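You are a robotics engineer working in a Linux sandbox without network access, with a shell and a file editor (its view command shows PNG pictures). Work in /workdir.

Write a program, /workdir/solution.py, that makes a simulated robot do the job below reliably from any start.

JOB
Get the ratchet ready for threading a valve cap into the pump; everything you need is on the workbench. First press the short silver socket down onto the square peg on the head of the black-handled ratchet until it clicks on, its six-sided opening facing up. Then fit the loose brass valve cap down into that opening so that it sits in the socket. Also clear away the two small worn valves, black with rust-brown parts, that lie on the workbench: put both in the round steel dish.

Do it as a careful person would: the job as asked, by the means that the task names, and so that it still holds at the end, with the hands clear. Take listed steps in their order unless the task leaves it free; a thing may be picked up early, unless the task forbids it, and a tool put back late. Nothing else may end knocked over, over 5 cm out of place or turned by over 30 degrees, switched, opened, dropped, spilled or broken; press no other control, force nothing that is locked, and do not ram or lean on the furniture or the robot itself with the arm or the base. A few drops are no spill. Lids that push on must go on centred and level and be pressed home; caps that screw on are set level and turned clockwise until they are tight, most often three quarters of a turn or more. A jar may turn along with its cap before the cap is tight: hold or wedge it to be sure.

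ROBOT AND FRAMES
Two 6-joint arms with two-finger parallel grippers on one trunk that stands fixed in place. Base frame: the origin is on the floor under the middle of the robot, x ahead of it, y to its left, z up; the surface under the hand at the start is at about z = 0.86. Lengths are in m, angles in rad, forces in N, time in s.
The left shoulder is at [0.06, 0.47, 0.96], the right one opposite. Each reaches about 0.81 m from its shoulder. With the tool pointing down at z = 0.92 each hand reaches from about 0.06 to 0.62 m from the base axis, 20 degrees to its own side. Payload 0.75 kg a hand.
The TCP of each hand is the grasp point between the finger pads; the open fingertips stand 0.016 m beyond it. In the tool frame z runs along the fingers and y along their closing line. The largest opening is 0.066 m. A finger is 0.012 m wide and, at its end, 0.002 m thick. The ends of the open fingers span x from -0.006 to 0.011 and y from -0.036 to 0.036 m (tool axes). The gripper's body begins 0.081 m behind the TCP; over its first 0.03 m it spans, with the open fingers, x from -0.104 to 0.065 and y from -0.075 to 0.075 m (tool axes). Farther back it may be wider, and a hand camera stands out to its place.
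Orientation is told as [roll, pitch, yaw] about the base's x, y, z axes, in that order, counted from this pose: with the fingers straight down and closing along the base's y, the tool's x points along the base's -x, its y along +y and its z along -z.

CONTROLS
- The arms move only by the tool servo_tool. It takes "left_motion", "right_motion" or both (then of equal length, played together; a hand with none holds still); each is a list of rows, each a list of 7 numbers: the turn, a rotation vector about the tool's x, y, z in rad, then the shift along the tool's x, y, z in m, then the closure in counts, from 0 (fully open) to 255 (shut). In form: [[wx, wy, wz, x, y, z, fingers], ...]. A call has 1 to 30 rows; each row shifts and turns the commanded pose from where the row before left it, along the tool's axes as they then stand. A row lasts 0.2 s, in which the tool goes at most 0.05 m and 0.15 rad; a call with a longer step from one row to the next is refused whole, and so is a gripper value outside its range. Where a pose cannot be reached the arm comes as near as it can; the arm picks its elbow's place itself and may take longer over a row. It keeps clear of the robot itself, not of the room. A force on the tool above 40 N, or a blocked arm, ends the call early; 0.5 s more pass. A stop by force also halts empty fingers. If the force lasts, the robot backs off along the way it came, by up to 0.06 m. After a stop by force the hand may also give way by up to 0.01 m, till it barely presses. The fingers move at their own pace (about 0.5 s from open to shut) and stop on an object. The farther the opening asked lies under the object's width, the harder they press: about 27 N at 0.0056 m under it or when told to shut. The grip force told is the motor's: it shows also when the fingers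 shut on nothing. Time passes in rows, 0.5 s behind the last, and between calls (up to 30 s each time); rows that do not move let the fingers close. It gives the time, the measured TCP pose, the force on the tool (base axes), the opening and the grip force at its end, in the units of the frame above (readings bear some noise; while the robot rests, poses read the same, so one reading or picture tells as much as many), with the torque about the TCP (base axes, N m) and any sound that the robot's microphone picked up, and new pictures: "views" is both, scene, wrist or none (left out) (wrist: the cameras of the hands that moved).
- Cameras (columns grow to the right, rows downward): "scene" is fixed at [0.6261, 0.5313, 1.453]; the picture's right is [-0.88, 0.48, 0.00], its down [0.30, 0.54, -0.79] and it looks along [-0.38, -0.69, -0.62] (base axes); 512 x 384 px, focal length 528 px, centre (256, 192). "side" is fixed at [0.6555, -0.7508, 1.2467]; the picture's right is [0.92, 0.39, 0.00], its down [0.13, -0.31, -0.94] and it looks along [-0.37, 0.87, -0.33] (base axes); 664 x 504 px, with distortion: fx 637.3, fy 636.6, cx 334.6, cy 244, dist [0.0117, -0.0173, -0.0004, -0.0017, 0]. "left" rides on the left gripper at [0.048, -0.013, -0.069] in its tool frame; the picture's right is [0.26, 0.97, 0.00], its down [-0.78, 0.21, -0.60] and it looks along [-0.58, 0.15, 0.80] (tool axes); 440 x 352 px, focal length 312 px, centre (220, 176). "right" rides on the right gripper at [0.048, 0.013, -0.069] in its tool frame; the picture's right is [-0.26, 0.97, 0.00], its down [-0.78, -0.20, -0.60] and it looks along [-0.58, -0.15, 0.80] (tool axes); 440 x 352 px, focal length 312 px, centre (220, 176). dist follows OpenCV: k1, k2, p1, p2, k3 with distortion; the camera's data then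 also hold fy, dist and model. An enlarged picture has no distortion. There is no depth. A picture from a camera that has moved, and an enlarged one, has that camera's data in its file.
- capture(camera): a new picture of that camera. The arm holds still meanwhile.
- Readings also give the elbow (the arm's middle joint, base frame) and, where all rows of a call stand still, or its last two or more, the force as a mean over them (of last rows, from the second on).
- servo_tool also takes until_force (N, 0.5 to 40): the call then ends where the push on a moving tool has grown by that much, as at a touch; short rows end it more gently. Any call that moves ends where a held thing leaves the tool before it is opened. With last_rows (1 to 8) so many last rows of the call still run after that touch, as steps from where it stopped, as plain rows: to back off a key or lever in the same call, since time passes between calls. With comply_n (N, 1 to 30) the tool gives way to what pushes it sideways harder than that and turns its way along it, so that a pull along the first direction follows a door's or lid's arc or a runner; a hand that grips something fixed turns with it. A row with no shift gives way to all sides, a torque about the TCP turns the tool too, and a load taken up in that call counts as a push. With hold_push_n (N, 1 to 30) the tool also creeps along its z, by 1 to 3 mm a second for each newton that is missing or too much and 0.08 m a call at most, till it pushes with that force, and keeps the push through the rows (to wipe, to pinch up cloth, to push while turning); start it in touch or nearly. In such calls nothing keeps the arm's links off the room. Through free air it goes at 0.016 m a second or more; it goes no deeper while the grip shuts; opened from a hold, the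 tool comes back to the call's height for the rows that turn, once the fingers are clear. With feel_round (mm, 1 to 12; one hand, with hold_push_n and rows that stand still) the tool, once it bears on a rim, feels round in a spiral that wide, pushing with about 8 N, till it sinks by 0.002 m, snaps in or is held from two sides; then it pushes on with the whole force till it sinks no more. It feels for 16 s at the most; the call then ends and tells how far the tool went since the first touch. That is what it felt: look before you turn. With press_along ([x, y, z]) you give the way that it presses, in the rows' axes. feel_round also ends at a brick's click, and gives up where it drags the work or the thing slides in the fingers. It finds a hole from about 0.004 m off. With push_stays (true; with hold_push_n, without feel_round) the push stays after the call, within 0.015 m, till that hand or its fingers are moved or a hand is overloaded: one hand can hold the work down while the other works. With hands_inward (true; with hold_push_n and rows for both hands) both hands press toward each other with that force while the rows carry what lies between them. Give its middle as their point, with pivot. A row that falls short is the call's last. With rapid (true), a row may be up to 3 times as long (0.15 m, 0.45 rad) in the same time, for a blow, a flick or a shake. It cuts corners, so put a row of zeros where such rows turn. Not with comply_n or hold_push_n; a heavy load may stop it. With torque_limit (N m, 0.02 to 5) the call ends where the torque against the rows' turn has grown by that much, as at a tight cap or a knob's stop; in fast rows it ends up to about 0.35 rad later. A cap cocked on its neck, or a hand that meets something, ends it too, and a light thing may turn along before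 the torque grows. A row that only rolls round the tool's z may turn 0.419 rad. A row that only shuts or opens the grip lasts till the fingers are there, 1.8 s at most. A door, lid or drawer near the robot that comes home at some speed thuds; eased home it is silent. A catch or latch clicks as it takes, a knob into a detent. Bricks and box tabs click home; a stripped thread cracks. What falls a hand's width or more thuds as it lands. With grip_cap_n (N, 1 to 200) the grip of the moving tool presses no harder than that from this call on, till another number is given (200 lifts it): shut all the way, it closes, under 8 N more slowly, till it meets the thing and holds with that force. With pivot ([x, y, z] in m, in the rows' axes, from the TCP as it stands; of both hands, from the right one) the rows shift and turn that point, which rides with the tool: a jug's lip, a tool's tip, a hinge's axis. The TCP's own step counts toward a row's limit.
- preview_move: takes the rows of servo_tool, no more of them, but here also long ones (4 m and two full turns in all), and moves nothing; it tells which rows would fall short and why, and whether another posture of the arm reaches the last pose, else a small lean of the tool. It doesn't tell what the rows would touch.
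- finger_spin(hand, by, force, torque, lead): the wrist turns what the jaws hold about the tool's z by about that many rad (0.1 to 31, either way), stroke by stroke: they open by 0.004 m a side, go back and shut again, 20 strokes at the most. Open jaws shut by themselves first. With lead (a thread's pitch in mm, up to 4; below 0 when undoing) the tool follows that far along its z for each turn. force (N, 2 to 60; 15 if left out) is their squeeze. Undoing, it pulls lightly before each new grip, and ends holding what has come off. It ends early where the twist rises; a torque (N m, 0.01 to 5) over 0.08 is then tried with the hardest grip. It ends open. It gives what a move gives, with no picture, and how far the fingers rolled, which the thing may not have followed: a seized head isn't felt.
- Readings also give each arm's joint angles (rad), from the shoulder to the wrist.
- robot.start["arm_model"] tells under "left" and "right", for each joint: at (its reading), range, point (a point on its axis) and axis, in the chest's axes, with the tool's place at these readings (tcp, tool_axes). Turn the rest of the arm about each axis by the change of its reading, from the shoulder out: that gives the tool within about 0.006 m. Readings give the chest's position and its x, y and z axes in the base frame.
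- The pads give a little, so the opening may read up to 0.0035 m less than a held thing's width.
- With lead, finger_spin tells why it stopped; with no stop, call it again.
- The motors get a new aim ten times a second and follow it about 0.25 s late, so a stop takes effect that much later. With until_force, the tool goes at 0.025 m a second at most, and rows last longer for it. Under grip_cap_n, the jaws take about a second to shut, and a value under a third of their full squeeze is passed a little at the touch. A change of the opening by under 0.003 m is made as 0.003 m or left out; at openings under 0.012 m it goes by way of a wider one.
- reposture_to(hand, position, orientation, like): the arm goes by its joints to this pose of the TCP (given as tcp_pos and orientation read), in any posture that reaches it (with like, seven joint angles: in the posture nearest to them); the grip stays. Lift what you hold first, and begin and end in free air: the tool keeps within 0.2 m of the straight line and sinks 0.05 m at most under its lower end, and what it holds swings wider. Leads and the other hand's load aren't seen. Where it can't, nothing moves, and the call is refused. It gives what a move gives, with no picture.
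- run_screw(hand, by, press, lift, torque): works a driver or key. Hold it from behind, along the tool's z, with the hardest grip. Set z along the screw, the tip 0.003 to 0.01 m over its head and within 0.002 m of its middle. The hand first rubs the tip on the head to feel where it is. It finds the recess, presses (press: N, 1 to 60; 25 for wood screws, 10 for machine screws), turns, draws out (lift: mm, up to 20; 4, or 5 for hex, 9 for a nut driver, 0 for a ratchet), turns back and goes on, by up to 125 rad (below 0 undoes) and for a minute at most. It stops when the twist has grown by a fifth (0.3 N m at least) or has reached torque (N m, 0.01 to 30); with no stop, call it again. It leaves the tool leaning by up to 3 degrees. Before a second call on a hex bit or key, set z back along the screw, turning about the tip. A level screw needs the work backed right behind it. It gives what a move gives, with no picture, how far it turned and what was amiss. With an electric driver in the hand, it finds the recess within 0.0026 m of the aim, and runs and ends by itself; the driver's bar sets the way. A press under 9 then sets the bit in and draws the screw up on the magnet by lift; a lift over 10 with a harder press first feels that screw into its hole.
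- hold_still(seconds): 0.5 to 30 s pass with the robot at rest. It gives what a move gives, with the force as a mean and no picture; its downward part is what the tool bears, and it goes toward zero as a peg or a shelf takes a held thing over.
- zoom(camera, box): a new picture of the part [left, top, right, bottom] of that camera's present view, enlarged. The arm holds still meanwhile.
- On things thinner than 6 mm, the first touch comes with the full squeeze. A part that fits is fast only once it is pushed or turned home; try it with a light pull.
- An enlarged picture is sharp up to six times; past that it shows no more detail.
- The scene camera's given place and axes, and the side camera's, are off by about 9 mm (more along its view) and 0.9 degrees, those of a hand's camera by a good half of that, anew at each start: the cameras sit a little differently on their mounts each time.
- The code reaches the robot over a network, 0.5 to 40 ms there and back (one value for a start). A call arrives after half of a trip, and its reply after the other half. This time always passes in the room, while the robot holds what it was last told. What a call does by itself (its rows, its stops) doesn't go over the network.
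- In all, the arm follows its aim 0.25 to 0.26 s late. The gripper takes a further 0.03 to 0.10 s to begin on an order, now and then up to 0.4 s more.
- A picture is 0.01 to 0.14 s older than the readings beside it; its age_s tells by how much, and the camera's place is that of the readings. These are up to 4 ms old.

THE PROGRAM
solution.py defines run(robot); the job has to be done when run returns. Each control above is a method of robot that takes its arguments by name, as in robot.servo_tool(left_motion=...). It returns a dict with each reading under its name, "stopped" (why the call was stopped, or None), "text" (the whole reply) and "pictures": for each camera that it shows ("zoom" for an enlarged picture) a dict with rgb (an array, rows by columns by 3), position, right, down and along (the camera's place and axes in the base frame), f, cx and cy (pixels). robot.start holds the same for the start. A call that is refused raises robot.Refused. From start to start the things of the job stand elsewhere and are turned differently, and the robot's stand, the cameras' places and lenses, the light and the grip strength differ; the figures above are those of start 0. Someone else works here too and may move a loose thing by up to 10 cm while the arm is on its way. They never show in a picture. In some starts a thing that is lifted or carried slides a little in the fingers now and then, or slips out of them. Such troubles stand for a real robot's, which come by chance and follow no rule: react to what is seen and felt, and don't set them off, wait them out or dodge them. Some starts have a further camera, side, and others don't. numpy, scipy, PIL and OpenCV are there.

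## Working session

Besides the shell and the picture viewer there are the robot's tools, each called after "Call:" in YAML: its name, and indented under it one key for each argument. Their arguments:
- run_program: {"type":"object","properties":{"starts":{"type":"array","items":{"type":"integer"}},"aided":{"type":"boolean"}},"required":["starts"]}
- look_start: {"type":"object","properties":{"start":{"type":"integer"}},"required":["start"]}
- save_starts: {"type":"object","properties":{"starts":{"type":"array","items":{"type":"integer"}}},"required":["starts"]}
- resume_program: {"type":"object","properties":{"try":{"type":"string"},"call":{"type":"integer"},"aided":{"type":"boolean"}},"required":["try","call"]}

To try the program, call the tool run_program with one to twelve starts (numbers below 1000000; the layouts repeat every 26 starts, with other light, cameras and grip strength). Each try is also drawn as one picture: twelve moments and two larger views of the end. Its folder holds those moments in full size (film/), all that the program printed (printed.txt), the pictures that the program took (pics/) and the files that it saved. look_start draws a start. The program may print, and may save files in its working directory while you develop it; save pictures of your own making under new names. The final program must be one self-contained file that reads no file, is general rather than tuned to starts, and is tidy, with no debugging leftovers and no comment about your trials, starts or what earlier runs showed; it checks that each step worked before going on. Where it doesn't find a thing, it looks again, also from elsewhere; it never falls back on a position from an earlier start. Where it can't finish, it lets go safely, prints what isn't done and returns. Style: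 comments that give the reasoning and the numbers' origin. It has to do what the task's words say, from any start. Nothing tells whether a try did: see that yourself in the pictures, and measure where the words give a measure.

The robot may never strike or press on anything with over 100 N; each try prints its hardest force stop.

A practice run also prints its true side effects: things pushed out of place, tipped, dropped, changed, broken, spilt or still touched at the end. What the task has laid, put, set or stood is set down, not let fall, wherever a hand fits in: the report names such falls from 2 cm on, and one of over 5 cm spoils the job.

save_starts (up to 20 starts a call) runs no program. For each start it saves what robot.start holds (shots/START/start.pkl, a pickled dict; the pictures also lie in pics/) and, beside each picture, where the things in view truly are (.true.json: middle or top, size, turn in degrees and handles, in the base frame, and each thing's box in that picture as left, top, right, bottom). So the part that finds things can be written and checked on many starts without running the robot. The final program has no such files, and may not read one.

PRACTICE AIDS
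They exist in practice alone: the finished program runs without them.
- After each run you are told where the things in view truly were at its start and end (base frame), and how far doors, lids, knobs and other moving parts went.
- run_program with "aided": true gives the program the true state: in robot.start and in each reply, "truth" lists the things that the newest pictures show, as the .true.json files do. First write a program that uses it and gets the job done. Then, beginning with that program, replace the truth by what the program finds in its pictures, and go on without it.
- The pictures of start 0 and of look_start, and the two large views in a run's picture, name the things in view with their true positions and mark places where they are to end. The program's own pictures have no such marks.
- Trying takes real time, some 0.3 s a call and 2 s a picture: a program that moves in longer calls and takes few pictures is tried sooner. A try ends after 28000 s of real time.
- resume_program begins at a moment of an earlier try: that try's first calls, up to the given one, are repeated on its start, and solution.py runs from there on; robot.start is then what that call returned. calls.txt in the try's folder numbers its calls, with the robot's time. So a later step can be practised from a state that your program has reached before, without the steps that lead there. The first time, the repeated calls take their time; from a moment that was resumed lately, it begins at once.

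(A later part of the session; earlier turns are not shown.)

```bash
cd /workdir && cat lg.sh rs.py t_pl.py d3_tip.py dev.sh final.sh; cat p2_plan.py
```

```text
#!/bin/bash
# run from to
awk -v a=$2 -v b=$3 '$1>=a && $1<=b' runs/${1/_/_start}/log.txt | grep -vE "locate dish|calib" | sed -E 's/ +/ /g; s/off true/off/; s/\. / /g; s/\.\]/]/g' | cut -c1-${4:-170}
import sys,glob,re
for r in sorted(glob.glob(f'runs/{sys.argv[1]}_*'),key=lambda s:int(s.split('start')[1])):
    try: L=open(r+'/log.txt').read().split('\n')
    except FileNotFoundError: print(r,'no log');continue
    ev=[]
    for l in L:
        t=l[:5].strip()
        if 'SETBACK' in l: ev.append(t+':'+l.split('SETBACK')[1][:60].strip())
        elif ' thread ' in l: ev.append('T'+l.split()[2])
        elif ' seat ' in l: ev.append('S')
        elif ' store ' in l: ev.append('V')
        elif ' aside ' in l: ev.append('a')
        elif 'Error' in l or 'Traceback' in l: ev.append('CRASH '+l[:100])
        elif 'HEARD' in l and 'snap' not in l: ev.append('('+l.split('heard:')[1].strip()[:20]+')')
        elif ' END ' in l: ev.append(l.strip())
    print(r[5:],' '.join(ev))
import glob,re,numpy as np,sys
np.set_printoptions(suppress=True,precision=1,linewidth=200)
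R=[]
for f in glob.glob(f'runs/{sys.argv[1]}_*/log.txt'):
    for l in open(f):
        if ' PL ' in l: R.append([float(x) for x in re.findall(r'-?\d+\.?\d*',l)]+[int(f.split('start')[1].split('/')[0])])
R=np.array(R);print(len(R));print(np.percentile(R[:,1:10],[0,1,50,99,100],axis=0))
m=np.linalg.norm(R[:,1:4],axis=1);print(R[np.argsort(-m)[:5]])

def scramble(job,kind,rng):
    for step in range(2):
        part=job.find(kind)[0]
        ways=[w for w in job.grasps(part) if (lean_of(w.axes)>0.6 if step==0 else part.breadth(w.axes)==KINDS[kind].width)]
        hand=ways[0].hand;job.grasp(ways[0],part)
        gaps=np.min([t.extent(job.SPOTS)[0] for t in job.things()],axis=0)
        spots=[s+[0.02*step,0,0] for s,g in zip(job.SPOTS,gaps) if g>0.045 and s[1]>-0.08 and not job.in_dish(Thing('spot',s))]
        goals=[]
        for lean in LEANS:
            p=hand.held.turned(hand_axes(0,lean))
            if abs(p.tilt-KINDS[kind].lying[0])<0.12:
                goals+=[(rng.uniform(0,30),p.turned(turn(rng.uniform(0,7)*UP)).resting(spots[rng.integers(len(spots))])) for _ in range(60)]
        way=delivery(hand,hand.held,goals,job.things())
        if not way: raise Setback('no tip')
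        log('TIP',way_text(way),brief(way.goal))
        job.move(hand,way.tcp+0.02*UP,way.axes);hand.measure_load()
        goal=hand.load.resting(np.r_[way.goal.middle[:2],BENCH])
        job.set_down(Way(hand,*carrying(hand.held,goal),0.0))
        job.leads.append(Thing(goal.kind,np.r_[goal.middle[:2],BENCH],score=1.1))
    log('SETBACK TIPPED',kind)
TIPS={}
def tipped(name,kind):
    plain=getattr(Job,name)
    def f(job):
        rng=TIPS.setdefault('rng',np.random.default_rng(int(abs(job.ratchet.foot[0])*1e9)))
        which=TIPS.setdefault('which','cap' if rng.random()<0.65 else 'socket')
        if kind==which and not TIPS.get('done'):
            scramble(job,kind,rng);TIPS['done']=1
        plain(job)
    setattr(Job,name,f)
tipped('mount_socket','socket');tipped('seat_cap','cap')
#!/bin/bash
cat p0_head.py p1_arm.py p2_plan.py p3_fit.py p4_see.py p5_bench.py p6_job.py d2_dev.py > solution.py
python3 -m pyflakes solution.py 2>/dev/null || python3 -m py_compile solution.py
#!/bin/bash
cat p0_head.py p1_arm.py p2_plan.py p3_fit.py p4_see.py p5_bench.py p6_job.py | grep -v '#D$' > solution.py
python3 -m py_compile solution.py
# ---------------------------------------------------------------- things and room for the hand

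@dataclass
class Kind:
    profile: list       # radius and height of the corners of its outline from the side, from the foot up
    width: float        # between the fingers
    grip: float         # how far from its foot the middle of the fingers' hold belongs
    period: float       # the turn about its axis after which it looks the same
    lying: tuple        # the tilts from the vertical at which it can rest on its side
    glint: float        # how high over the bench its brightest part is

    @property
    def height(self):
        return self.profile[-1][1]


# Sizes as measured in the hand cameras' pictures. The cap is held by its hexagon alone, which stays above the socket.
KINDS = {
    "socket": Kind([(0.012, 0), (0.015, 0.012), (0.015, 0.032)], 0.030, 0.022, np.pi / 3, (1.13, 1.57), 0.027),
    "cap": Kind([(0.0063, 0), (0.0099, 0.007), (0.012, 0.016), (0.012, 0.025)],
                0.022, 0.0235, np.pi / 3, (1.36,), 0.015),
    "valve": Kind([(0.0077, 0), (0.0077, 0.0145), (0.0048, 0.018)], 0.014, 0.012, np.pi / 2, (1.65,), 0.008),
}
DISH_RADIUS, DISH_HEIGHT, DISH_FLOOR = 0.075, 0.042, 0.014
WHEEL_RADIUS, HUB_RADIUS = 0.102, 0.069
PEG_TOP, PEG_LENGTH = 0.0325, 0.0105    # the peg's top is measured from the bench
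RATCHET_LENGTH = 0.225                  # from the peg to the end of the handle
SOCKET_DEPTH = 0.0175                   # of its six-sided opening
SEAT = PEG_TOP - PEG_LENGTH             # the height of the socket's foot when it is on
APPROACH, RELEASE = 0.024, 0.016        # how much wider than a part the fingers open to come round it and to leave it
HEIGHT_DOUBT = 0.012                    # how far the bench may seem to lie off its true height


@dataclass(eq=False)
class Thing:
    """A thing's pose. Its z runs from its foot to its top; its x points to a corner, or along the ratchet's handle.

    The foot is the middle of its lower end: for ratchet and peg the bench under the peg, for the washer a wheel's hub.
    """
    kind: str
    foot: np.ndarray
    axes: np.ndarray = field(default_factory=lambda: np.eye(3))
    score: float = 0.0      # how well the picture agrees with it, from 0 to 1

    @property
    def axis(self):
        return self.axes[:, 2]

    @property
    def yaw(self):
        return bearing(self.axes[:, 0])

    @property
    def tilt(self):
        return angle_between(self.axis, UP)

    @property
    def middle(self):
        return self.at(KINDS[self.kind].height / 2) if self.kind in KINDS else self.at(SEAT)

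    def at(self, height):
        return self.foot + height * self.axis

    def moved(self, rotation, shift):
        return replace(self, foot=rotation @ self.foot + shift, axes=rotation @ self.axes)

    def seen_from(self, tcp, axes):
        """The thing in the frame of a tool at this pose."""
        return self.moved(axes.T, -axes.T @ tcp)

    def turned(self, rotation):
        return replace(self, axes=rotation @ self.axes)

    def hull(self):
        ring = heading(np.arange(12) * np.pi / 6)
        return np.vstack([radius * ring + z * UP for radius, z in KINDS[self.kind].profile]) @ self.axes.T + self.foot

    def resting(self, place):
        """The thing as it is turned, with its middle over the place and its lowest point at that height."""
        return self.moved(np.eye(3), place - np.r_[self.middle[:2], self.hull()[:, 2].min()])

    def breadth(self, axes=np.eye(3)):
        """Its size between fingers with these axes, which take it across or from end to end."""
        return KINDS[self.kind].height if abs(self.axis @ axes[:, 1]) > 0.7 else KINDS[self.kind].width

    def hold(self, axes):
        """Where such fingers take it: upside down, by the end that is up. The fingertips stay off the bench."""
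        kind = KINDS[self.kind]
        across = self.at(kind.grip if self.tilt < 2.3 else kind.height / 3)
        point = self.middle if self.breadth(axes) == kind.height else across
        return np.r_[point[:2], max(point[2], self.hull()[:, 2].min() + 0.011)]

    def extent(self, points):
        """How far each point is from the thing as seen from above, and the height of the thing's top."""
        if self.kind == "washer":
            # Its tyre begins 10 mm before the hub and its frame 35 mm behind. The hub's y is known only to 15 mm.
            before, beside = self.foot[0] - points[:, 0], np.abs(points[:, 1] - self.foot[1]) - WHEEL_RADIUS - 0.015
            return np.minimum(np.maximum(before - 0.01, beside), before + 0.035), np.inf
        if self.kind == "dish":
            rim = np.hypot(*(points - self.foot)[:, :2].T) - DISH_RADIUS
            return np.maximum(rim, -rim - 0.012), BENCH + DISH_HEIGHT
        if self.kind == "ratchet":
            spine, radius, top = RATCHET_LENGTH * heading(self.yaw), 0.016, BENCH + PEG_TOP
        else:
            kind = KINDS[self.kind]
            spine, radius, top = kind.height * self.axis, max(kind.profile)[0], self.hull()[:, 2].max()
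        flat, spine = (points - self.foot)[:, :2], spine[:2]
        along = np.clip(flat @ spine / (spine @ spine + 1e-12), 0, 1)
        return np.hypot(*(flat - along[:, None] * spine).T) - radius, top


def likeliest(things):
    return max(things, key=lambda thing: thing.score, default=None)


def lattice(xs, ys, zs):
    """Points about a centimetre apart through a box."""
    ticks = [np.linspace(low, high, 2 + int((high - low) / 0.014)) for low, high in (xs, ys, zs)]
    return np.stack(np.meshgrid(*ticks), -1).reshape(-1, 3)


# The job sheet gives the body's outline; the pictures show it to be a cross of the fingers' rail and two mounts.
HAND_BODY = np.vstack([lattice((-0.03, 0.03), (-0.075, 0.075), (-0.115, -0.081)),
                       lattice((-0.104, -0.03), (-0.037, 0.037), (-0.125, -0.081)),
                       lattice((0.03, 0.065), (-0.035, 0.035), (-0.115, -0.065)),
                       list(product((-0.035, 0.035), (-0.035, 0.035), (-0.16, -0.23)))])      # the wrist


def finger_point(opening, side, back, edge, outer=False):
    """A point in the tool frame, so far back from a fingertip, on the finger's edge toward (1) or off (-1) the camera.

    A finger is a wedge; its slopes were measured in the pictures.
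    """
    thickness = 0.0017 + 0.34 * back if outer else 0.0
    return np.array([edge * (0.005 + back * (0.2 if edge > 0 else 0.35)),
                     side * (opening / 2 + 0.0967 * back + thickness), FINGERTIP - back])


@lru_cache
def finger_points(opening, side, length):
    return np.array([finger_point(opening, side, back, edge, outer)
                     for back in np.linspace(0, length, 8) for edge in (-1, 1) for outer in (False, True)])


def hand_points(opening):
    """Points that outline the hand, in the tool frame."""
    return np.vstack([HAND_BODY, finger_points(opening, -1, 0.07), finger_points(opening, 1, 0.07)])


def crowding(tcp, axes, opening, others):
    """The cost of the hand's coming close to other things or the bench at this pose."""
    points = hand_points(opening) @ axes.T + tcp
    gaps = [points[:len(HAND_BODY), 2].min() - BENCH]
    for thing in others:
        aside, top = thing.extent(points)
        gaps.append(np.maximum(aside, points[:, 2] - top).min())
    # A gap of 15 mm covers the errors of the looks and of the arm; a narrower one costs ever more.
    return sum((max(0.0, 0.015 - gap) / 0.006) ** 2 for gap in gaps)


@dataclass
class Way:
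    """A pose for a hand, and how awkward it is."""
    hand: "Hand"
    tcp: np.ndarray
    axes: np.ndarray
    cost: float
    goal: Thing = None      # where that brings what the hand holds


def way_at(hand, tcp, axes, opening, others):
    """The pose with its cost, or None if it or the approach from above is out of reach."""
    twist = nearest(bearing(axes[:, 1]) - np.pi / 2 - bearing(tcp - hand.shoulder), 0, 2 * np.pi)
    stretch = hand.stretch(np.r_[tcp[:2], max(tcp[2], BENCH + 0.08)], axes)
    q = hand.posture(tcp, axes) if abs(twist) < 2.6 and stretch < 0.585 else None
    if q is None:
        return None
    # Best are a slight lean, a hand in line with its arm, and an elbow and a wrist that are not nearly straight.
    # Near full stretch the joints' friction reads as a force on the tool, enough to stop a move.
    strains = [(lean_of(axes) - 0.26) / 0.5, twist, max(0.0, stretch - 0.55) / 0.017, max(0.0, 0.45 - q[4]) / 0.15]
    bumps = sum(span(tcp, at) < 0.08 and np.linalg.norm(turn_vector(axes @ turned.T)) < 0.5
                for at, turned in hand.bumps)
    return Way(hand, tcp, axes, np.square(strains).sum() + crowding(tcp, axes, opening, others) + 40 * bumps)


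def cheapest(ways):
    return min(filter(None, ways), key=lambda way: way.cost, default=None)


def lean_of(axes):
    """The lean of hand_axes that these tool axes have."""
    return np.arctan2(-axes[2, 0], -axes[2, 2])


YAWS = np.radians(np.arange(-180, 180, 15))
LEANS = np.radians([-39, -34, -28, -20, -10, 5, 15, 22, 30, 38, 43, 48])    # beyond these the gripper meets the bench


def run_in(axes):
    """From a grasp to where its approach begins: back along the fingers, and above any loose part."""
    return 0.04 * axes[:, 2] / axes[2, 2]


def carrying(held, goal):
    """The TCP and axes at which a thing, given in the tool frame, has the pose of the goal."""
    axes = goal.axes @ held.axes.T
    return goal.foot - axes @ held.foot, axes


def delivery(hand, held, goals, others, sequel=lambda goal: 0.0):
    """The best way to bring a held thing to one of the goals, each given with its own cost, or None.

    sequel gives the cost of what has to follow at a goal.
    """
    best = None
    for cost, goal in sorted(goals, key=lambda entry: entry[0]):
        if best and cost >= best.cost:
            break
        way = way_at(hand, *carrying(held, goal), held.breadth() + RELEASE, others)
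        if way and not (best and way.cost + cost >= best.cost):
            best = cheapest([best, replace(way, cost=way.cost + cost + sequel(goal), goal=goal)])
    return best


def unrest(part):
    """The cost of letting go of a part turned like this: it should come to rest upright, and without much of a fall."""
    rests = [(0.0, 0), *((tilt, 10) for tilt in KINDS[part.kind].lying), (np.pi, 25)]
    return min(cost + ((part.tilt - tilt) / 0.1) ** 2 for tilt, cost in rests)
```

```bash
cd /workdir && ./lg.sh 065_169 0 90 160 | grep -vE "PL |#[0-9]+ " | tail -20; echo ...; ./lg.sh 065_169 149 260 200 | grep -vE "PL " | head -40; ls runs/065_start169 runs/065_start169/film; cat d2_dev.py
```

```text
 26 survey ratchet(364,5,0 t0 y87 s0.29) dish(383,-222,-2 t2 y-1 s0.83) washer(582,-137,102 t91 y170 s0.92) valve(366,-59,0 t0 y0 s1.00) valve(465,131,0 t0 y0 s
 26 inspect [363.6 5.4 875 ] [right yaw 60 lean 17 cost 0.0]
 33 inspect [449.8 247.6 860 ] [left yaw -30 lean 17 cost 0.0]
 40 notice cap(518,159,0 t0 y0 s0.48) cap(537,144,0 t0 y0 s0.48) socket(438,241,0 t0 y0 s1.00)
 40 inspect [434.5 243.3 859.6] [left yaw 75 lean 6 cost 4.0]
 48 inspect [441.9 251 864.1] [left yaw -135 lean 6 cost 3.9]
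 58 votes [43.1 15.1 -7.7 -7.7 -5.9 2.1]
 58 fetch socket(428,251,-5 t3 y26 s0.70) direct [left yaw 0 lean 15 cost 0.3] best [left yaw 0 lean 15 cost 0.3]
 76 opening 0.0315
 78 thread 0 [left yaw -46 lean 16 cost 0.0]
 78 vantage [11.7 52.8 25 ] 0.52
 78 move [84.3, 90.3, 90.3]
 83 vantage [19.6 23.3 12 ] 0.8
 87 vantage [-12.6 -23.8 12 ] 0.82
...
 149 set down [ 0.7 -1.2 -0.2]
 177 survey ratchet(360,-14,0 t0 y87 s1.00) dish(378,-216,3 t1 y-1 s0.86) washer(582,-137,102 t91 y170 s0.92) valve(365,-58,0 t0 y0 s1.00) valve(478,126,0 t0 y0 s1.00) valve(371,-89,0 t0 y0 s1.00) val
 177 inspect [360.4 -13.8 875 ] [right yaw 60 lean 17 cost 0.0]
 185 #42 locate peg(354,-70,-7 t0 y-5 s0.00) d [ -6.7 -56.7 -7.4] | off [ 10 -182 12] tilt None
 185 #43 locate socket(390,37,30 t0 y1 s0.19) d [29.6 50.6 7.8] | off [ -82 -180 30] tilt 0
 185 #44 locate socket(390,36,30 t1 y2 s0.18) d [-0.1 -0.7 0.3] | off [ -82 -181 30] tilt 0
 185 inspect [360.4 -13.8 875 ] [left yaw -75 lean 17 cost 0.1]
 193 #45 locate peg(357,-66,-11 t1 y-2 s0.46) d [ -3.1 -52.1 -10.7] | off [ 13 -178 8] tilt None
 193 #46 locate peg(359,-72,-19 t2 y-3 s0.45) d [ 1.5 -6.5 -7.8] | off [ 15 -185 0] tilt None
 193 #47 locate socket(335,-62,21 t1 y-1 s0.25) d [-25.5 -48.1 -0.9] | off [-137 -279 21] tilt 0
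 193 #48 locate socket(335,-64,20 t1 y-2 s0.22) d [ 0.1 -1.9 -1.5] | off [-137 -281 20] tilt 0
 193 inspect [360.4 -13.8 875 ] [right yaw -225 lean 17 cost 4.0]
 202 #49 locate peg(414,-36,-7 t0 y-1 s0.00) d [ 53.4 -22.4 -6.7] | off [ 70 -148 12] tilt None
 202 #50 locate socket(356,-61,28 t0 y1 s0.16) d [ -4.1 -47 6.3] | off [-116 -278 28] tilt 0
 202 #51 locate socket(356,-58,28 t1 y1 s0.19) d [-0.3 2.8 -0.4] | off [-116 -275 28] tilt 0
 202 inspect [360.4 -13.8 875 ] [right yaw 30 lean 17 cost 0.3]
 209 #52 locate peg(326,-60,-7 t0 y-0 s0.00) d [-34.7 -46.2 -7 ] | off [ -18 -172 12] tilt None
 209 #53 locate socket(328,-58,29 t0 y0 s0.16) d [-32 -44.2 7.4] | off [-144 -275 29] tilt 0
 209 #54 locate socket(335,-59,28 t0 y0 s0.17) d [ 6.5 -1.4 -0.9] | off [-137 -276 28] tilt 0
 209 SETBACK the head of the ratchet cannot be made out
 237 survey ratchet(353,116,0 t0 y72 s0.25) dish(382,-221,0 t2 y0 s0.85) washer(581,-137,102 t91 y169 s0.92) valve(368,-62,0 t0 y0 s1.00) valve(467,130,0 t0 y0 s1.00) valve(477,125,0 t0 y0 s1.00) valv
 237 inspect [353.3 115.8 875 ] [left yaw -45 lean 17 cost 0.0]
 245 #61 locate peg(340,110,1 t0 y-5 s0.14) d [-13.7 -5.6 0.8] | off [-4 -2 20] tilt None
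 245 #62 locate socket(346,136,22 t0 y2 s0.27) d [-7.6 20.1 0.2] | off [-126 -81 22] tilt 0
 245 #63 locate socket(350,127,14 t0 y3 s0.27) d [ 4.4 -9.1 -8.3] | off [-122 -90 14] tilt 0
 245 inspect [353.3 115.8 875 ] [right yaw 75 lean 17 cost 0.5]
 252 #64 locate peg(340,129,-8 t0 y48 s0.25) d [-13.8 13.1 -8.5] | off [-4 17 10] tilt None
 252 #65 locate peg(340,134,-14 t1 y52 s0.27) d [ 0.8 5.5 -5.9] | off [-3 23 5] tilt None
 252 #66 locate socket(368,136,29 t0 y-2 s0.21) d [15.2 19.9 7 ] | off [-104 -81 29] tilt 0
 252 #67 locate socket(371,145,22 t1 y-2 s0.20) d [ 2.5 9.4 -7.1] | off [-101 -72 22] tilt 0
 252 inspect [353.3 115.8 875 ] [left yaw -150 lean 6 cost 3.6]
runs/065_start169:
calls.txt
data.pkl
film
film.png
log.txt
pics
printed.txt
solution.py

runs/065_start169/film:
00_0s.png
01_39s.png
02_65s.png
03_99s.png
04_138s.png
05_197s.png
06_245s.png
07_344s.png
08_472s.png
09_618s.png
10_686s.png
11_779s.png

import builtins, pickle, time, traceback
_LOG=open('log.txt','w')
NOW={'clock':0,'truth':None}
def log(*a): builtins.print('%5.0f'%NOW['clock'],*a,file=_LOG,flush=True)
np.set_printoptions(legacy='1.25',suppress=True,linewidth=200)
def mm(v): return (np.array(v)*1e3).round(1)
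NM={'socket':'wrench socket','cap':'brass valve cap','valve':'worn valve','dish':'steel parts dish','peg':'ratchet wrench drive','ratchet':'ratchet wrench drive'}
DATA=[]
def brief(t): return '%s(%.0f,%.0f,%.0f t%.0f y%.0f s%.2f)'%(t.kind,*t.foot[:2]*1e3,(t.foot[2]-BENCH)*1e3,np.degrees(t.tilt),np.degrees(t.yaw),t.score)
def way_text(w): return w and '[%s yaw %.0f lean %.0f cost %.1f]'%(w.hand.name,np.degrees(bearing(w.axes[:,1])-np.pi/2),np.degrees(lean_of(w.axes)),w.cost)
def keep(hand,reply):
    NOW['truth']=reply.get('truth');p=dict(reply['pictures'].get('zoom') or reply['pictures'][hand.name])
    DATA.append(dict(tag='',arm=hand.name,pic=p,tcp=hand.tcp,axes=hand.axes,opening=hand.opening,truth=reply.get('truth'),clock=NOW['clock'],fits=[],hand=hand,held=hand.held and (hand.held.kind,hand.held.foot,hand.held.axes)))
    DATA[-1]['seen']=hand.fingers_seen and (hand.fingers_seen.foot,hand.fingers_seen.axes)
def true(kind,near):
    l=[t for t in NOW['truth'] or [] if t['name']==NM[kind]]
    return min(l,key=lambda t:span(t['centre'],near),default=None)
def show(tag,view,fit,prior,shape=None):
    if fit.kind=='dish' and shape is None and fit.score<0.3: return
    t=true(fit.kind,fit.foot);x=''
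    if t:
        c=np.array(t['centre']);m=fit.middle if fit.kind in KINDS else fit.at(0.027 if fit.kind=='peg' else 0.021)
        x='| off true %s tilt %s'%(mm(m-c).round(),t.get('tilt'))
    log('   #%d'%(len(DATA)-1),tag,brief(fit),'d',mm(fit.foot-prior.foot),x)
    DATA[-1]['fits'].append((tag,fit.kind,fit.foot,fit.axes,fit.score,prior.foot,prior.axes,'head' if shape is CAP_HEAD else 'on' if shape is HALF_HIDDEN['socket'] else 'out' if shape is MOUNTED_OUTSIDE else 'on' if shape is MOUNTED else 'close' if shape is DISH_CLOSE else None))
def trace(tag,hand,target,top,outward):
    U=heading(bearing(hand.axes[:,1])-np.pi/2 if target.kind!='peg' else outward);M=np.array([U,np.cross(UP,U),UP]).T;R=turn(np.cross(target.axis,UP));x=''
    e=1e3*(R@(hand.load.foot-target.at(top)))@M
    NOW['truth']=NOW.get('last');a,b=true(hand.held.kind,hand.tcp),true(target.kind,hand.tcp)
    if a and b:
        d=1e3*(np.array(a['centre'])-KINDS[hand.held.kind].height/2*(R@hand.load.axis)-np.array(b['centre'])-(0.0055 if target.kind=='peg' else 0.016)*UP)@M
        x='| true %.0f %.0f %.0f tilt %s yaw %.0f'%(*d,a.get('tilt'),nearest(a['yaw']-(5.5+b['now']+(true('wrench',hand.tcp) or {'yaw':-90})['yaw']+90 if target.kind=='peg' else b['yaw']),0,90 if target.kind=='peg' else 60))
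        if tag=='hover':
            f=lambda t:'(%.1f %.1f %.1f)'%tuple(1e3*(R@(hand.load.foot-t.at(top)))@M-d)
            x+=' ERR '+target.kind+' '+' '.join(f(t) for t in NOW['sightings'])+' final '+f(target)
    log('    ',tag,'%.1f %.1f %.1f'%tuple(e),x)
NM['wrench']='ratchet wrench'
_read=Arm.read
def read(self,reply):
    NOW['clock']=reply['clock'];NOW['last']=reply.get('truth')
    if 'heard' in reply['text']: log('     HEARD',reply['text'][reply['text'].index('heard'):][:60].split('\n')[0])
    _read(self,reply)
Arm.read=read
_run=run
def run(robot):
    try: _run(robot)
    except Exception:
        log(traceback.format_exc()[-900:]);print('CRASH')
    log('END cpu %.0f'%time.process_time())
    for d in DATA:
        h=d.pop('hand');d['pic']['png']=cv2.imencode('.png',d['pic'].pop('rgb'))[1]
        if not d['seen']: d['seen']=(h.fingers_seen.foot,h.fingers_seen.axes)
    pickle.dump(DATA,open('data.pkl','wb'))
```

```bash
cd /workdir && cat p4_see.py
```

```text
# ---------------------------------------------------------------- the shapes, as measured in the pictures

BRASS = (4, 0, -4)      # against the mat, brass has a log ratio of red to blue of 0.25 to 0.7
CHROME = (0, 0, 1.25)   # and the highlights of chrome are lighter by 0.4 to 0.9


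def socket_shape(mounted=False, opening=True, in_view=0.8):
    """Mounted, it has the ratchet's head under it; without the opening it fits whether or not the cap is in."""
    shape = Shape(in_view)
    if mounted:
        shape.marking(0.0155, -0.002).body(0.0164, -0.0135, -0.004, rims=[0])
    else:
        shape.tone(0.0144, 0.032, CHROME, 85).tone(0.01, 0.018, CHROME, 85)
    shape.body(0.0122, 0, 0.007, rims=[0]).body(0.0122, 0.007, 0.012, flare=0.0028).body(0.015, 0.012, 0.027)
    shape.body(0.015, 0.030, 0.032, flare=-0.0006, rims=[1]).cores.pop()    # this core would hide the opening
    if not opening:
        return shape
    shape.marking(0.0136, 0.032, 6, spacing=0.001)
    shape.marking(0.0122, 0, face=-UP, spacing=0.003).marking(0.0068, 0, 4, face=-UP)
    for corner in np.arange(6) * np.pi / 3:         # the walls of the opening, as far down as they are always seen
        top, beside = 0.0131 * heading(np.array([corner, corner + np.pi / 3])) + 0.031 * UP
        shape.line(top - 0.004 * UP, top, -heading(corner), UP, shape.BOTH, spacing=0.001)
        shape.line(top, beside, -heading(corner + np.pi / 6), UP, shape.BOTH)
    return shape


def cap_shape(head_only=False):
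    shape = Shape().body(0.0127, 0.0171, 0.0241, 6).marking(0.0112, 0.025).marking(0.0051, 0.025)
    shape.body(0.0121, 0.0159, 0.0171, rims=[0]).tone(0.0105, 0.02, BRASS, 80)    # the top may glare white
    if not head_only:
        shape.body(0.0063, 0, 0.007, rims=[0]).body(0.0099, 0.007, 0.0143, rims=[0])
        shape.marking(0.0063, 0, face=-UP)
    for flat in (np.arange(6) + 0.5) * np.pi / 3:   # the chamfer draws an arch along the top of each flat
        for corner in (flat - np.pi / 6, flat + np.pi / 6):
            shape.line(0.0127 * heading(corner) + 0.0241 * UP, 0.011 * heading(flat) + 0.025 * UP,
                       heading(flat), UP + 0.7 * heading(flat), spacing=0.001)
    return shape


def valve_shape():
    shape = Shape().body(0.0075, 0, 0.0032, rims=[0]).body(0.0081, 0.0032, 0.0075, rims=[0])
    shape.marking(0.0048, 0.018).marking(0.0017, 0.018).marking(0.0042, 0, face=-UP).tone(0.005, 0.004, BRASS, 85)
    for rib in np.arange(4) * np.pi / 2:
        out = heading(rib)
        for side in (heading(rib - np.pi / 2), heading(rib + np.pi / 2)):
            low, knee, top = (radius * out + 0.00135 * side + z * UP
                              for radius, z in ((0.0077, 0.0075), (0.0077, 0.0145), (0.0048, 0.0175)))
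            shape.line(low, knee, out, out + side / 2, spacing=0.001)
            shape.line(knee, top, out + 0.6 * UP, out + 0.6 * UP, spacing=0.001)
    return shape


def peg_shape(in_view=0.8):
    """The square peg and the dark disc it stands on."""
    lower, upper = (Shape.corners(0.00627, z, 4) for z in (SEAT, PEG_TOP))
    shape = Shape(in_view).marking(0.01175, SEAT)
    # A valve has much the same outline, but no chrome round it: that is 0.7 or more lighter than the disc.
    shape.tone(0.0135, SEAT, (0, 0, 1.5)).tone(0.009, SEAT, (0, 0, -1.5))
    for k in range(4):
        face, before = heading((k + 1) * np.pi / 2), heading(k * np.pi / 2)
        shape.line(lower[k], upper[k], face, before, spacing=0.001)
        shape.line(upper[k], upper[k + 1], face, UP, spacing=0.0007)
        shape.line(lower[k], lower[k + 1], face, face, spacing=0.002)
    return shape


def dish_shape(close=False):
    """The rim; from close above, where only a third of it shows past the fingers, the floor's edge as well."""
    shape = Shape(0.3 if close else 0.8).marking(DISH_RADIUS, DISH_HEIGHT, spacing=0.004)
    return shape.marking(0.063, DISH_FLOOR, spacing=0.004) if close else shape


def fingers_shape(opening):
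    """The edges of both fingers that the hand's camera sees, those of the three-cornered hole in each among them."""
    shape = Shape()
    for side in (-1, 1):
        at = partial(finger_point, opening, side)
        edges = [(at(0, -0.8), at(0, 0.8), 0.0008), (at(0.001, -1), at(0.035, -1), 0.002),
                 (at(0.01, 1), at(0.028, 1), 0.002), (at(0.001, 1, True), at(0.018, 1, True), 0.0015)]
        for slope in (0.195, -0.351):
            start, end = (np.r_[slope * back - 0.0011, at(0.0178 + back, 0)[1:]] for back in (0.001, 0.016))
            edges.append((start, end, 0.0012))
        for start, end, spacing in edges:
            shape.line(start, end, -UP, -UP, spacing=spacing)
    return shape


SHAPES = {"socket": socket_shape(), "cap": cap_shape(), "valve": valve_shape(),
          "peg": peg_shape(), "dish": dish_shape()}
MOUNTED, MOUNTED_OUTSIDE = socket_shape(mounted=True), socket_shape(mounted=True, opening=False)
CAP_HEAD, DISH_CLOSE = cap_shape(head_only=True), dish_shape(close=True)
HALF_HIDDEN = {"peg": peg_shape(0.4), "socket": socket_shape(mounted=True, in_view=0.4)}
# The hub of the washer's wheel is a white disc in a black tyre.
HUB = Shape(0.6).marking(HUB_RADIUS, 0, spacing=0.004).tone(0.06, 0, (0, 0, 0.8)).tone(0.08, 0, (0, 0, -0.8))
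# The least score of a fit that is believed. Glare always wipes out some edges, so even a true fit stays under 0.8.
SURE = {"socket": 0.38, "cap": 0.42, "valve": 0.5, "peg": 0.48, "dish": 0.34, "washer": 0.5, "ratchet": 0.15}

# How far a fit may stray, along and about the base's axes. The hand's camera is up to 6 degrees off its reading.
STANDING = [0.02, 0.02, 0.005, 0.05, 0.05, 0.3]
TIPPED = [0.02, 0.02, 0.005, 0.2, 0.2, 0.3]
IN_HAND = [0.004, 0.004, 0.004, 0.15, 0.15, 0.15]
TRIM = [0.002, 0.002, 0.002, 0.01, 0.01, 0.01]
HEIGHTS = (-0.007, 0.0, 0.007)      # guesses that, with the slack of a fit, cover HEIGHT_DOUBT


def locate(view, near, radius, any_yaw=False, shape=None):
    """Measure a thing anew whose place is known to within the radius."""
    period = KINDS[near.kind].period if near.kind in KINDS else np.pi / 2
    plane, shifts = UP, np.outer(HEIGHTS, UP)
    if near.kind == "valve" and radius < 0.01:      # its fine edges also fit at 5 % off its distance, if less well
        plane, shifts = view.axes[2], np.outer(np.arange(-3, 4) * 0.04, near.middle - view.eye)
    guesses = [replace(near, foot=near.foot + shift, axes=near.axes @ turn(part * period * UP))
               for part in ((0, 0.25, -0.25, 0.5) if any_yaw else (0,)) for shift in shifts]
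    fit = search(view, shape or SHAPES[near.kind], guesses, radius, STANDING if near.tilt < 0.15 else TIPPED, plane)
    show('locate', view, fit, near, shape)  #D
    return fit


def confirmed(fit):
    """The fit of a thing that has to be there for the work to go on."""
    if fit.score < SURE[fit.kind]:
        raise Setback(f"the {fit.kind} is not where it was")
    return fit


def identify(view, kind, place):
    """Measure a loose part near the place, which may be standing, lying on its side or upside down."""
    spins = [turn(part * KINDS[kind].period * UP) for part in (0, 0.25, 0.5, 0.75)]
    rests = [(spins, HEIGHTS, STANDING, 0.04),      # standing is by far the likeliest, so it gets a head start
             ([turn([np.pi, 0, 0]) @ spin for spin in spins], HEIGHTS, STANDING, 0.0)]
    rests += [([turn(yaw * UP) @ turn([0, tilt, 0]) @ spin for yaw in YAWS for spin in spins[::2]], (0.0,), TIPPED, 0.0)
              for tilt in KINDS[kind].lying]
    fits = []
    for poses, lifts, slack, head_start in rests:
        guesses = [Thing(kind, place, axes).resting(place + lift * UP) for axes in poses for lift in lifts]
        fit = search(view, SHAPES[kind], guesses, 0.018, slack)
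        detail = len(SHAPES[kind].outline(view, fit.axes, fit.foot)[0])     # a sparse outline fits by chance more often
        fits.append(((fit.score + head_start) * detail ** 0.25, fit))
    return max(fits, key=lambda entry: entry[0])[1]


def locate_washer(view):
    """The pressure washer at the back of the bench, by the hub of the wheel that it turns toward the robot."""
    facing, level = turn([0, -np.pi / 2, 0]), BENCH + WHEEL_RADIUS
    guesses = [Thing("washer", np.array([0.56, y, level + lift]), facing)
               for y in np.arange(-0.3, 0.31, 0.15) for lift in (-0.02, 0, 0.02)]
    hub = search(view, HUB, guesses, 0.08, [0.03, 0.03, 0.03, 0.1, 0.1, 0.1])
    # The hub's size gives its distance well; its known height and facing take the camera's error out of the direction.
    ray, drop = turn(np.cross(hub.axis, facing[:, 2])) @ (hub.foot - view.eye), view.eye[2] - level
    return replace(hub, foot=view.eye + np.sqrt(max(0.0, ray @ ray - drop ** 2)) * heading(bearing(ray)) - drop * UP)


def read_head(hand, foot):
    """What is on the ratchet's head: the bare peg, the socket and the cap in that, each None where it is not seen."""
    peg = hand.sight(Thing("peg", foot), 0.04, any_yaw=True)
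    bare = peg.score > SURE["peg"]
    if bare and span(peg.foot, foot) < 0.03:    # farther off, it may be a valve beside the head
        return peg, None, None
    socket = hand.sight(Thing("socket", foot + SEAT * UP), 0.04, shape=MOUNTED_OUTSIDE)
    if socket.score < SURE["socket"] or (bare and span(peg.foot, foot) < span(socket.foot, foot)):
        return peg if bare else None, None, None
    rim = socket.at(KINDS["socket"].height)
    if not CAP_HEAD.likeness(hand.view, socket.axes, rim - SOCKET_DEPTH * socket.axis)[0]:
        return None, locate(hand.view, socket, 0.004, any_yaw=True, shape=MOUNTED), None
    view = hand.close_up(replace(socket, foot=socket.at(0.015)), 0.008)

    def cap_at(depth, tilt):
        guesses = [Thing("cap", rim - depth * socket.axis, turn(tilt * heading(way)) @ socket.axes @ turn(yaw * UP))
                   for way in YAWS[::4] for yaw in YAWS[:4]]
        return search(view, CAP_HEAD, guesses, 0.004 + 0.01 * tilt, [0.002, 0.002, 0.002, 0.07, 0.07, 0.3])

    cap = cap_at(SOCKET_DEPTH - 0.001, 0.05)
    show('cap_on', view, cap, socket, CAP_HEAD)  #D
    if cap.score < SURE["cap"]:     # it may be cocked, caught on the rim or lying across it
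        cap = likeliest([cap, cap_at(0.012, 0.3), cap_at(0.007, 0.15), cap_at(0.007, 0.5), identify(view, "cap", rim)])
        show('cap_on', view, cap, socket, CAP_HEAD)  #D
    return None, socket, cap


def stage_of(socket, cap):
    """How far the work on the ratchet is. A cap caught on the socket's rim by its shoulder is only 7 mm deep."""
    if not (socket and cap):
        return "socket on" if socket else "bare"
    depth = (socket.at(KINDS["socket"].height) - cap.foot) @ socket.axis
    log('  cap depth', mm(depth), 'tilt', round(np.degrees(angle_between(cap.axis, socket.axis))))  #D
    return "cap in" if depth > 0.012 and angle_between(cap.axis, socket.axis) < 0.25 else "cap caught"


def engraving_votes(view, socket):
    """For each of the socket's six flats, how much this view speaks for the size being engraved over it.

    The engraving is 78 degrees wide and 19 to 23 mm up, and is centred over a side of the square hole. It may be
    lighter or darker than the chrome, so it is told by its fine strokes, which the chrome above and below it lacks.
    """
    around, heights = np.radians(np.arange(0, 360, 1.5)), np.arange(0.014, 0.0271, 0.0005)
    outward = heading(around) @ socket.axes.T
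    points = socket.foot + heights[:, None, None] * socket.axis + 0.015 * outward
    sight = view.eye - points[-1]
    seen = ((sight * outward).sum(1) > 0.25 * np.linalg.norm(sight, axis=1)) & view.shows(view.pixels(points)).all(0)
    level = np.log(sample(view.rgb, view.pixels(points)).mean(2) + 10)
    fine, coarse = (cv2.GaussianBlur(level, (0, 0), width, sigmaY=1) for width in (0.8, 2.5))
    strokes = cv2.blur(np.abs(fine - coarse), (9, 1))
    below, band, above = (strokes[(heights > low) & (heights < high)].mean(0)
                          for low, high in ((0, 0.0172), (0.0192, 0.0233), (0.0252, 1)))
    votes = (band / (np.maximum(below, above) + 0.002) - 1).clip(0, 1) - 0.15
    return np.array([votes[seen & (np.abs(nearest(around - flat, 0, 2 * np.pi)) < 0.65)].sum()
                     for flat in (np.arange(6) + 0.5) * np.pi / 3])


def valves_in(view, dish):
    """The valves in the dish: dark spots on its shiny floor, with a hint of brass that the glare has left them."""
    floor = np.mgrid[-70:71, -70:71, 0:1].reshape(3, 141, 141).T / 1000 + dish.at(DISH_FLOOR)   # a millimetre grid
    pixels = view.pixels(floor + KINDS["valve"].glint * UP)
    red, _, blue = cv2.split(sample(view.tone_map, pixels))
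    darkness = cv2.morphologyEx(blue, cv2.MORPH_BLACKHAT, cv2.getStructuringElement(cv2.MORPH_ELLIPSE, (29, 29)))
    inside = view.shows(pixels) & (np.linalg.norm(floor - dish.at(DISH_FLOOR), axis=2) < 0.058)
    dark = cv2.morphologyEx(((darkness > 0.4) & inside).astype(np.uint8), cv2.MORPH_CLOSE, np.ones((7, 7), np.uint8))
    count, labels = cv2.connectedComponents(cv2.morphologyEx(dark, cv2.MORPH_OPEN, np.ones((5, 5), np.uint8)))
    spots = [labels == label for label in range(1, count)]
    yellow = red - blue - np.median((red - blue)[inside])
    # A valve covers 200 square millimetres or more, and its brass is 0.3 or more redder than the floor.
    return [Thing("valve", floor[spot].mean(0))
            for spot in spots if spot.sum() > 100 and np.percentile(yellow[spot], 90) > 0.15]


# ---------------------------------------------------------------- spotting things by colour

class Chart:
    """A view redrawn as seen from straight above, sorted into brass, bright steel and black against the grey mat."""

    CELL = 0.002
    AREA = np.array([[0.24, -0.45], [0.62, 0.45]])     # from the bench's front edge to as far as the arms reach
    MARGIN = 0.03
    LEVEL = BENCH + 0.018

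    def __init__(self, view):
        self.view = view
        xs, ys = (np.arange(low - self.MARGIN, high + self.MARGIN, self.CELL) for low, high in self.AREA.T)
        self.places = np.dstack([*np.meshgrid(xs, ys, indexing="ij"), np.full((len(xs), len(ys)), self.LEVEL)])
        pixels, rays = view.pixels(self.places), self.places - view.eye
        steep = -rays[..., 2] > 0.4 * np.linalg.norm(rays, axis=-1)     # a flatter view smears things too much
        self.known = view.shows(pixels) & steep & (view.depth(self.places) > 0.02)
        flat = self.places[..., :2]
        self.inside = self.known & np.all((flat > self.AREA[0]) & (flat < self.AREA[1]), axis=-1)
        level = sample(view.tone_map, pixels)       # taken once more relative to the mat, now without the surroundings
        mat = np.median(level[self.inside], axis=0) if self.inside.any() else 0
        red, green, blue = np.moveaxis(level - mat, -1, 0)
        yellow = ((red - blue - 0.15) / 0.25).clip(0, 1) * ((green - blue - 0.8 * (red - green)) / 0.05).clip(0, 1)
        self.brass = yellow * self.known
        self.warmth = self.brass * (red - green)    # brass is about 0.12 redder than it is green, yellow plastic 0.02
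        self.bright = ((blue - 0.35) / 0.35).clip(0, 1) * (1 - yellow) * self.known
        self.black = ((-0.2 - blue) / 0.3).clip(0, 1) * (1 - yellow) * self.known

    def mean(self, feature, outer, inner=0.0):
        """The mean of a feature over a disc or ring round each cell."""
        cells = np.arange(-int(outer / self.CELL), int(outer / self.CELL) + 1) * self.CELL
        radius = np.hypot(*np.meshgrid(cells, cells))
        ring = ((radius <= outer) & (radius >= inner)).astype(np.float32)
        return cv2.filter2D(feature.astype(np.float32), -1, ring / ring.sum(), borderType=cv2.BORDER_CONSTANT)

    def peaks(self, score, apart, least):
        """The cells where a score is highest within the given distance."""
        score = cv2.GaussianBlur(score.astype(np.float32), (0, 0), 1.5)
        size = 2 * int(apart / self.CELL) + 1
        highest = cv2.dilate(score, cv2.getStructuringElement(cv2.MORPH_ELLIPSE, (size, size)))
        return [tuple(cell) for cell in np.argwhere((score >= highest) & (score > least) & self.inside)]

    def lead(self, kind, cell, height, score, yaw=0.0):
        """A thing standing on the bench, such that its part at this height shows at the cell."""
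        ray = self.places[cell] - self.view.eye
        place = self.view.eye + ray * (BENCH + height - self.view.eye[2]) / ray[2]
        return Thing(kind, np.r_[place[:2], BENCH], turn(yaw * UP), float(score))

    def ratchets(self):
        """The likeliest place for a bright head and shank with a black handle behind and bare mat on both sides."""
        shank, handle = np.arange(0.04, 0.125, 0.02), np.arange(0.145, 0.22, 0.018)
        pad = int(RATCHET_LENGTH / self.CELL) + 2
        # Half of the handle is gloss, so half black counts in full.
        bright, black, bare = (np.pad(cv2.GaussianBlur(feature.astype(np.float32), (0, 0), 1), pad)
                               for feature in (self.bright, 0.4 + 1.2 * self.black, self.known - self.bright))
        parts = [(bright, 1, [(-0.011, 0), (0, -0.01), (0, 0.01), (0.02, -0.007), (0.02, 0.007)]),
                 (bare, 1, 0.028 * heading(np.radians(np.arange(90, 271, 30)))[:, :2]),
                 (bright, 3, [(along, 0) for along in shank]),
                 (bare, 3, [(along, across) for along in shank[1:] for across in (-0.016, 0.016)]),
                 (black, 1, [(along, across) for along in handle for across in (-0.005, 0.005)])]
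        cells = np.argwhere(self.inside & (self.mean(self.bright, 0.014) > 0.4))
        leads = []
        for yaw in np.radians(np.arange(0, 360, 3)) if len(cells) else ():
            score = 1.0
            for feature, power, probes in parts:
                steps = np.round(np.array(probes) @ turn(yaw * UP)[:2, :2].T / self.CELL).astype(int) + pad
                score *= np.mean([feature[tuple((cells + step).T)] for step in steps], axis=0).clip(0, 1) ** power
            leads.append(self.lead("ratchet", tuple(cells[score.argmax()]), 0.02, score.max(), yaw))
        return [likeliest(leads)] if leads else []

    def dishes(self):
        """Wide bright patches, scored by how well the dish's rim fits them."""
        score = self.mean(self.bright, 0.07) - self.mean(self.bright, 0.1, 0.088)
        return [locate(self.view, self.lead("dish", cell, 0.028, 0), 0.03) for cell in self.peaks(score, 0.05, 0.3)]

    def parts(self, fixtures):
        """Likely sockets, caps and valves, apart from the glare of the ratchet and the dish."""
        clear = np.ones(self.known.shape, bool)
        for thing in fixtures:
            clear &= self.outside(thing)
        bright = self.bright * clear
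        brass, lit = self.mean(self.brass, 0.012), self.mean(np.maximum(self.brass, bright), 0.012)
        whole, black, warmth = self.mean(self.known, 0.018), self.mean(self.black, 0.012), self.mean(self.warmth, 0.012)
        leads = []
        for cell in self.peaks(self.mean(self.brass, 0.008) * (0.5 + lit), 0.016, 0.03):
            hue = np.clip((warmth[cell] / brass[cell] - 0.03) / 0.04, 0, 1)
            if lit[cell] > 0.5:
                score = hue * lit[cell] * min(1, 3 * brass[cell])
                leads.append(self.lead("cap", cell, KINDS["cap"].glint, score))
            elif whole[cell] > 0.9:     # a sliver of the cap at the edge of the view would pass for a valve
                score = hue * min(1, 4 * brass[cell] + black[cell])
                leads.append(self.lead("valve", cell, KINDS["valve"].glint, score))
        patches = cv2.morphologyEx((bright > 0.4).astype(np.uint8), cv2.MORPH_CLOSE, np.ones((3, 3), np.uint8))
        for patch in cv2.findContours(patches, cv2.RETR_EXTERNAL, cv2.CHAIN_APPROX_SIMPLE)[0]:
            (column, row), sides, _ = cv2.minAreaRect(patch)
            cell = round(row), round(column)
            if 0.014 < min(sides) * self.CELL and max(sides) * self.CELL < 0.052 and self.inside[cell]:
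                fill = min(1, cv2.contourArea(patch) * self.CELL ** 2 / (np.pi * 0.013 ** 2))
                score = fill * whole[cell] ** 4 - 3 * brass[cell]
                leads.append(self.lead("socket", cell, KINDS["socket"].glint, score))
        return [lead for lead in leads if lead.score > 0.1]

    def outside(self, thing):
        """The cells that do not show the ratchet or the dish."""
        shown = np.zeros(self.known.shape, bool)
        for height in (0.005, 0.02, 0.032) if thing.kind == "ratchet" else (0.0, 0.02, DISH_HEIGHT):
            rays = self.places - self.view.eye
            points = (self.view.eye + rays * (BENCH + height - self.view.eye[2]) / rays[..., 2:]).reshape(-1, 3)
            off_centre = np.hypot(*(points - thing.foot)[:, :2].T)
            gap = thing.extent(points)[0] if thing.kind == "ratchet" else off_centre - DISH_RADIUS
            shown |= gap.reshape(shown.shape) < 0.002
        return ~shown


# ---------------------------------------------------------------- hands

class Hand(Arm):
    """An arm with its camera and what it holds."""

    DETAIL = 3000       # pixels to the metre at which outlines are fitted

    def __init__(self, robot, name):
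        super().__init__(robot, name)
        self.camera = None          # a picture with its camera's place in the tool frame
        self.fingers_seen = None    # the fingers' pose in the tool frame, going by that place
        self.view = None            # the last close-up
        self.held = None            # in the tool frame

    def picture(self, box=None):
        """A picture is older than the pose that comes with it, so the soft arm is first left to come to rest."""
        if not self.at_rest:
            self.read(self.call(self.robot.hold_still, seconds=0.5))
            self.at_rest = True
        control = partial(self.robot.zoom, box=box) if box else self.robot.capture
        reply = self.call(control, camera=self.name)
        keep(self, reply)  #D
        return reply["pictures"]["zoom" if box else self.name]

    def calibrate(self, pictures):
        """Find how the camera sits on its mount, from where it sees the open fingers.

        The pictures, the last of them from the present pose, are averaged: the fingers stay and the rest fades.
        """
        last = pictures[-1]
        self.camera = {**last, **{name: last[name] @ self.axes for name in ("right", "down", "along")},
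                       "position": (last["position"] - self.tcp) @ self.axes,
                       "rgb": np.exp(np.mean([np.log(picture["rgb"] + 10.0) for picture in pictures], axis=0)) - 10}
        view = View(self.camera)
        guesses = [Thing("fingers", view.axes[2] * depth) for depth in np.arange(-0.018, 0.02, 0.003)]
        fit = search(view, fingers_shape(self.opening), guesses, 0.016, [0.02] * 3 + [0.008] * 3, view.axes[2])
        log('calib', self.name, mm(fit.foot), round(fit.score, 2))  #D
        if self.fingers_seen is None or fit.score > self.fingers_seen.score:
            self.fingers_seen = fit

    def view_of(self, picture, tcp, axes, focal=np.inf, masks_load=True):
        """The view of a picture taken at this pose, with the camera placed so as to see the fingers where they are."""
        rotation = axes @ self.fingers_seen.axes.T @ axes.T
        view = View(picture, rotation, tcp - rotation @ (tcp + axes @ self.fingers_seen.foot), focal)
        for side in (-1, 1):
            view.block(finger_points(self.opening, side, 0.052) @ axes.T + tcp)
        if self.held and masks_load:
            view.block(self.held.moved(axes, tcp).hull())
        return view

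    def outlook(self):
        """What a picture would take in, in the tool frame."""
        return self.view_of(self.camera, np.zeros(3), np.eye(3))

    def look(self):
        return self.view_of(self.picture(), self.tcp, self.axes)

    def close_up(self, thing, doubt, masks_load=True):
        """An enlarged view of a thing whose place is in so much doubt: that is sharper, and glares less."""
        outlook, middle = self.outlook(), (thing.middle - self.tcp) @ self.axes
        size, depth = np.array(outlook.blocked.shape[::-1]), max(outlook.depth(middle), 0.05)
        half = size / 2 * min(1, 2 * (0.024 + doubt) * outlook.focal / depth / size[1])    # no part is over 48 mm wide
        centre = np.clip(outlook.pixels(middle), half, size - half)
        picture = self.picture(np.r_[centre - half, centre + half].round(2).clip(0, [*size, *size]).tolist())
        DATA[-1]['depth'] = depth  #D
        self.view = self.view_of(picture, self.tcp, self.axes, self.DETAIL * depth, masks_load)
        return self.view

    def sight(self, near, doubt, any_yaw=False, shape=None):
        """Measure a thing: first find it, then have it fill the picture, so that the exposure suits its glare."""
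        if doubt > 0.006:
            near = locate(self.close_up(near, doubt), near, doubt, any_yaw, shape)
            if near.score < 0.15:
                return near
        return locate(self.close_up(near, 0.003), near, 0.006, any_yaw, shape)

    def measure_load(self):
        """Fit the load near its last pose; unless that is plainly right, wherever it may have slid; then close in."""
        if self.held.kind == "valve":       # too little of a valve shows between the fingers
            return
        # Degrees about the tool's x, about the fingers' closing line and about the load's own axis; mm along the view.
        narrow = [-6, 0, 6], [-10, 0, 10], [0], [-4, 0, 4]
        wide = [-12, 0, 12], range(-90, 91, 15), [-20, 0, 20], [-4, 4]
        hold, fit = self.tcp + self.axes @ HOLD, replace(self.load, score=0.0)
        for spread, doubt in (narrow, 0.003), (wide, 0.018), (narrow, 0.003), (narrow, 0.003):
            view, guesses = self.close_up(fit, doubt, masks_load=False), []
            for roll, pitch, spin, depth in product(*spread):
                rotation = turn(self.axes @ np.radians([roll, pitch, 0])) @ turn(np.radians(spin) * fit.axis)
                guesses.append(fit.moved(rotation, hold - rotation @ hold + depth / 1000 * view.axes[2]))
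            stay = refine(view, SHAPES[fit.kind], fit, fit, TRIM)
            other = search(view, SHAPES[fit.kind], guesses, max(doubt, 0.008), IN_HAND, view.axes[2])
            fit = other if other.score > stay.score + 0.03 else stay
            if fit.score > 0.5 and spread is narrow:
                break
            show('load?', view, fit, self.load)  #D
        show('load', view, fit, self.load)  #D
        self.load = fit if fit.score > SURE[fit.kind] else replace(self.load, score=0.0)

    @property
    def load(self):
        """What the hand holds, in the base frame."""
        return self.held.moved(self.axes, self.tcp)

    @load.setter
    def load(self, thing):
        self.held = thing.seen_from(self.tcp, self.axes)

    def release(self):
        self.ease()
        opening, self.held = self.held.breadth() + RELEASE, None
        self.fingers(opening)
```

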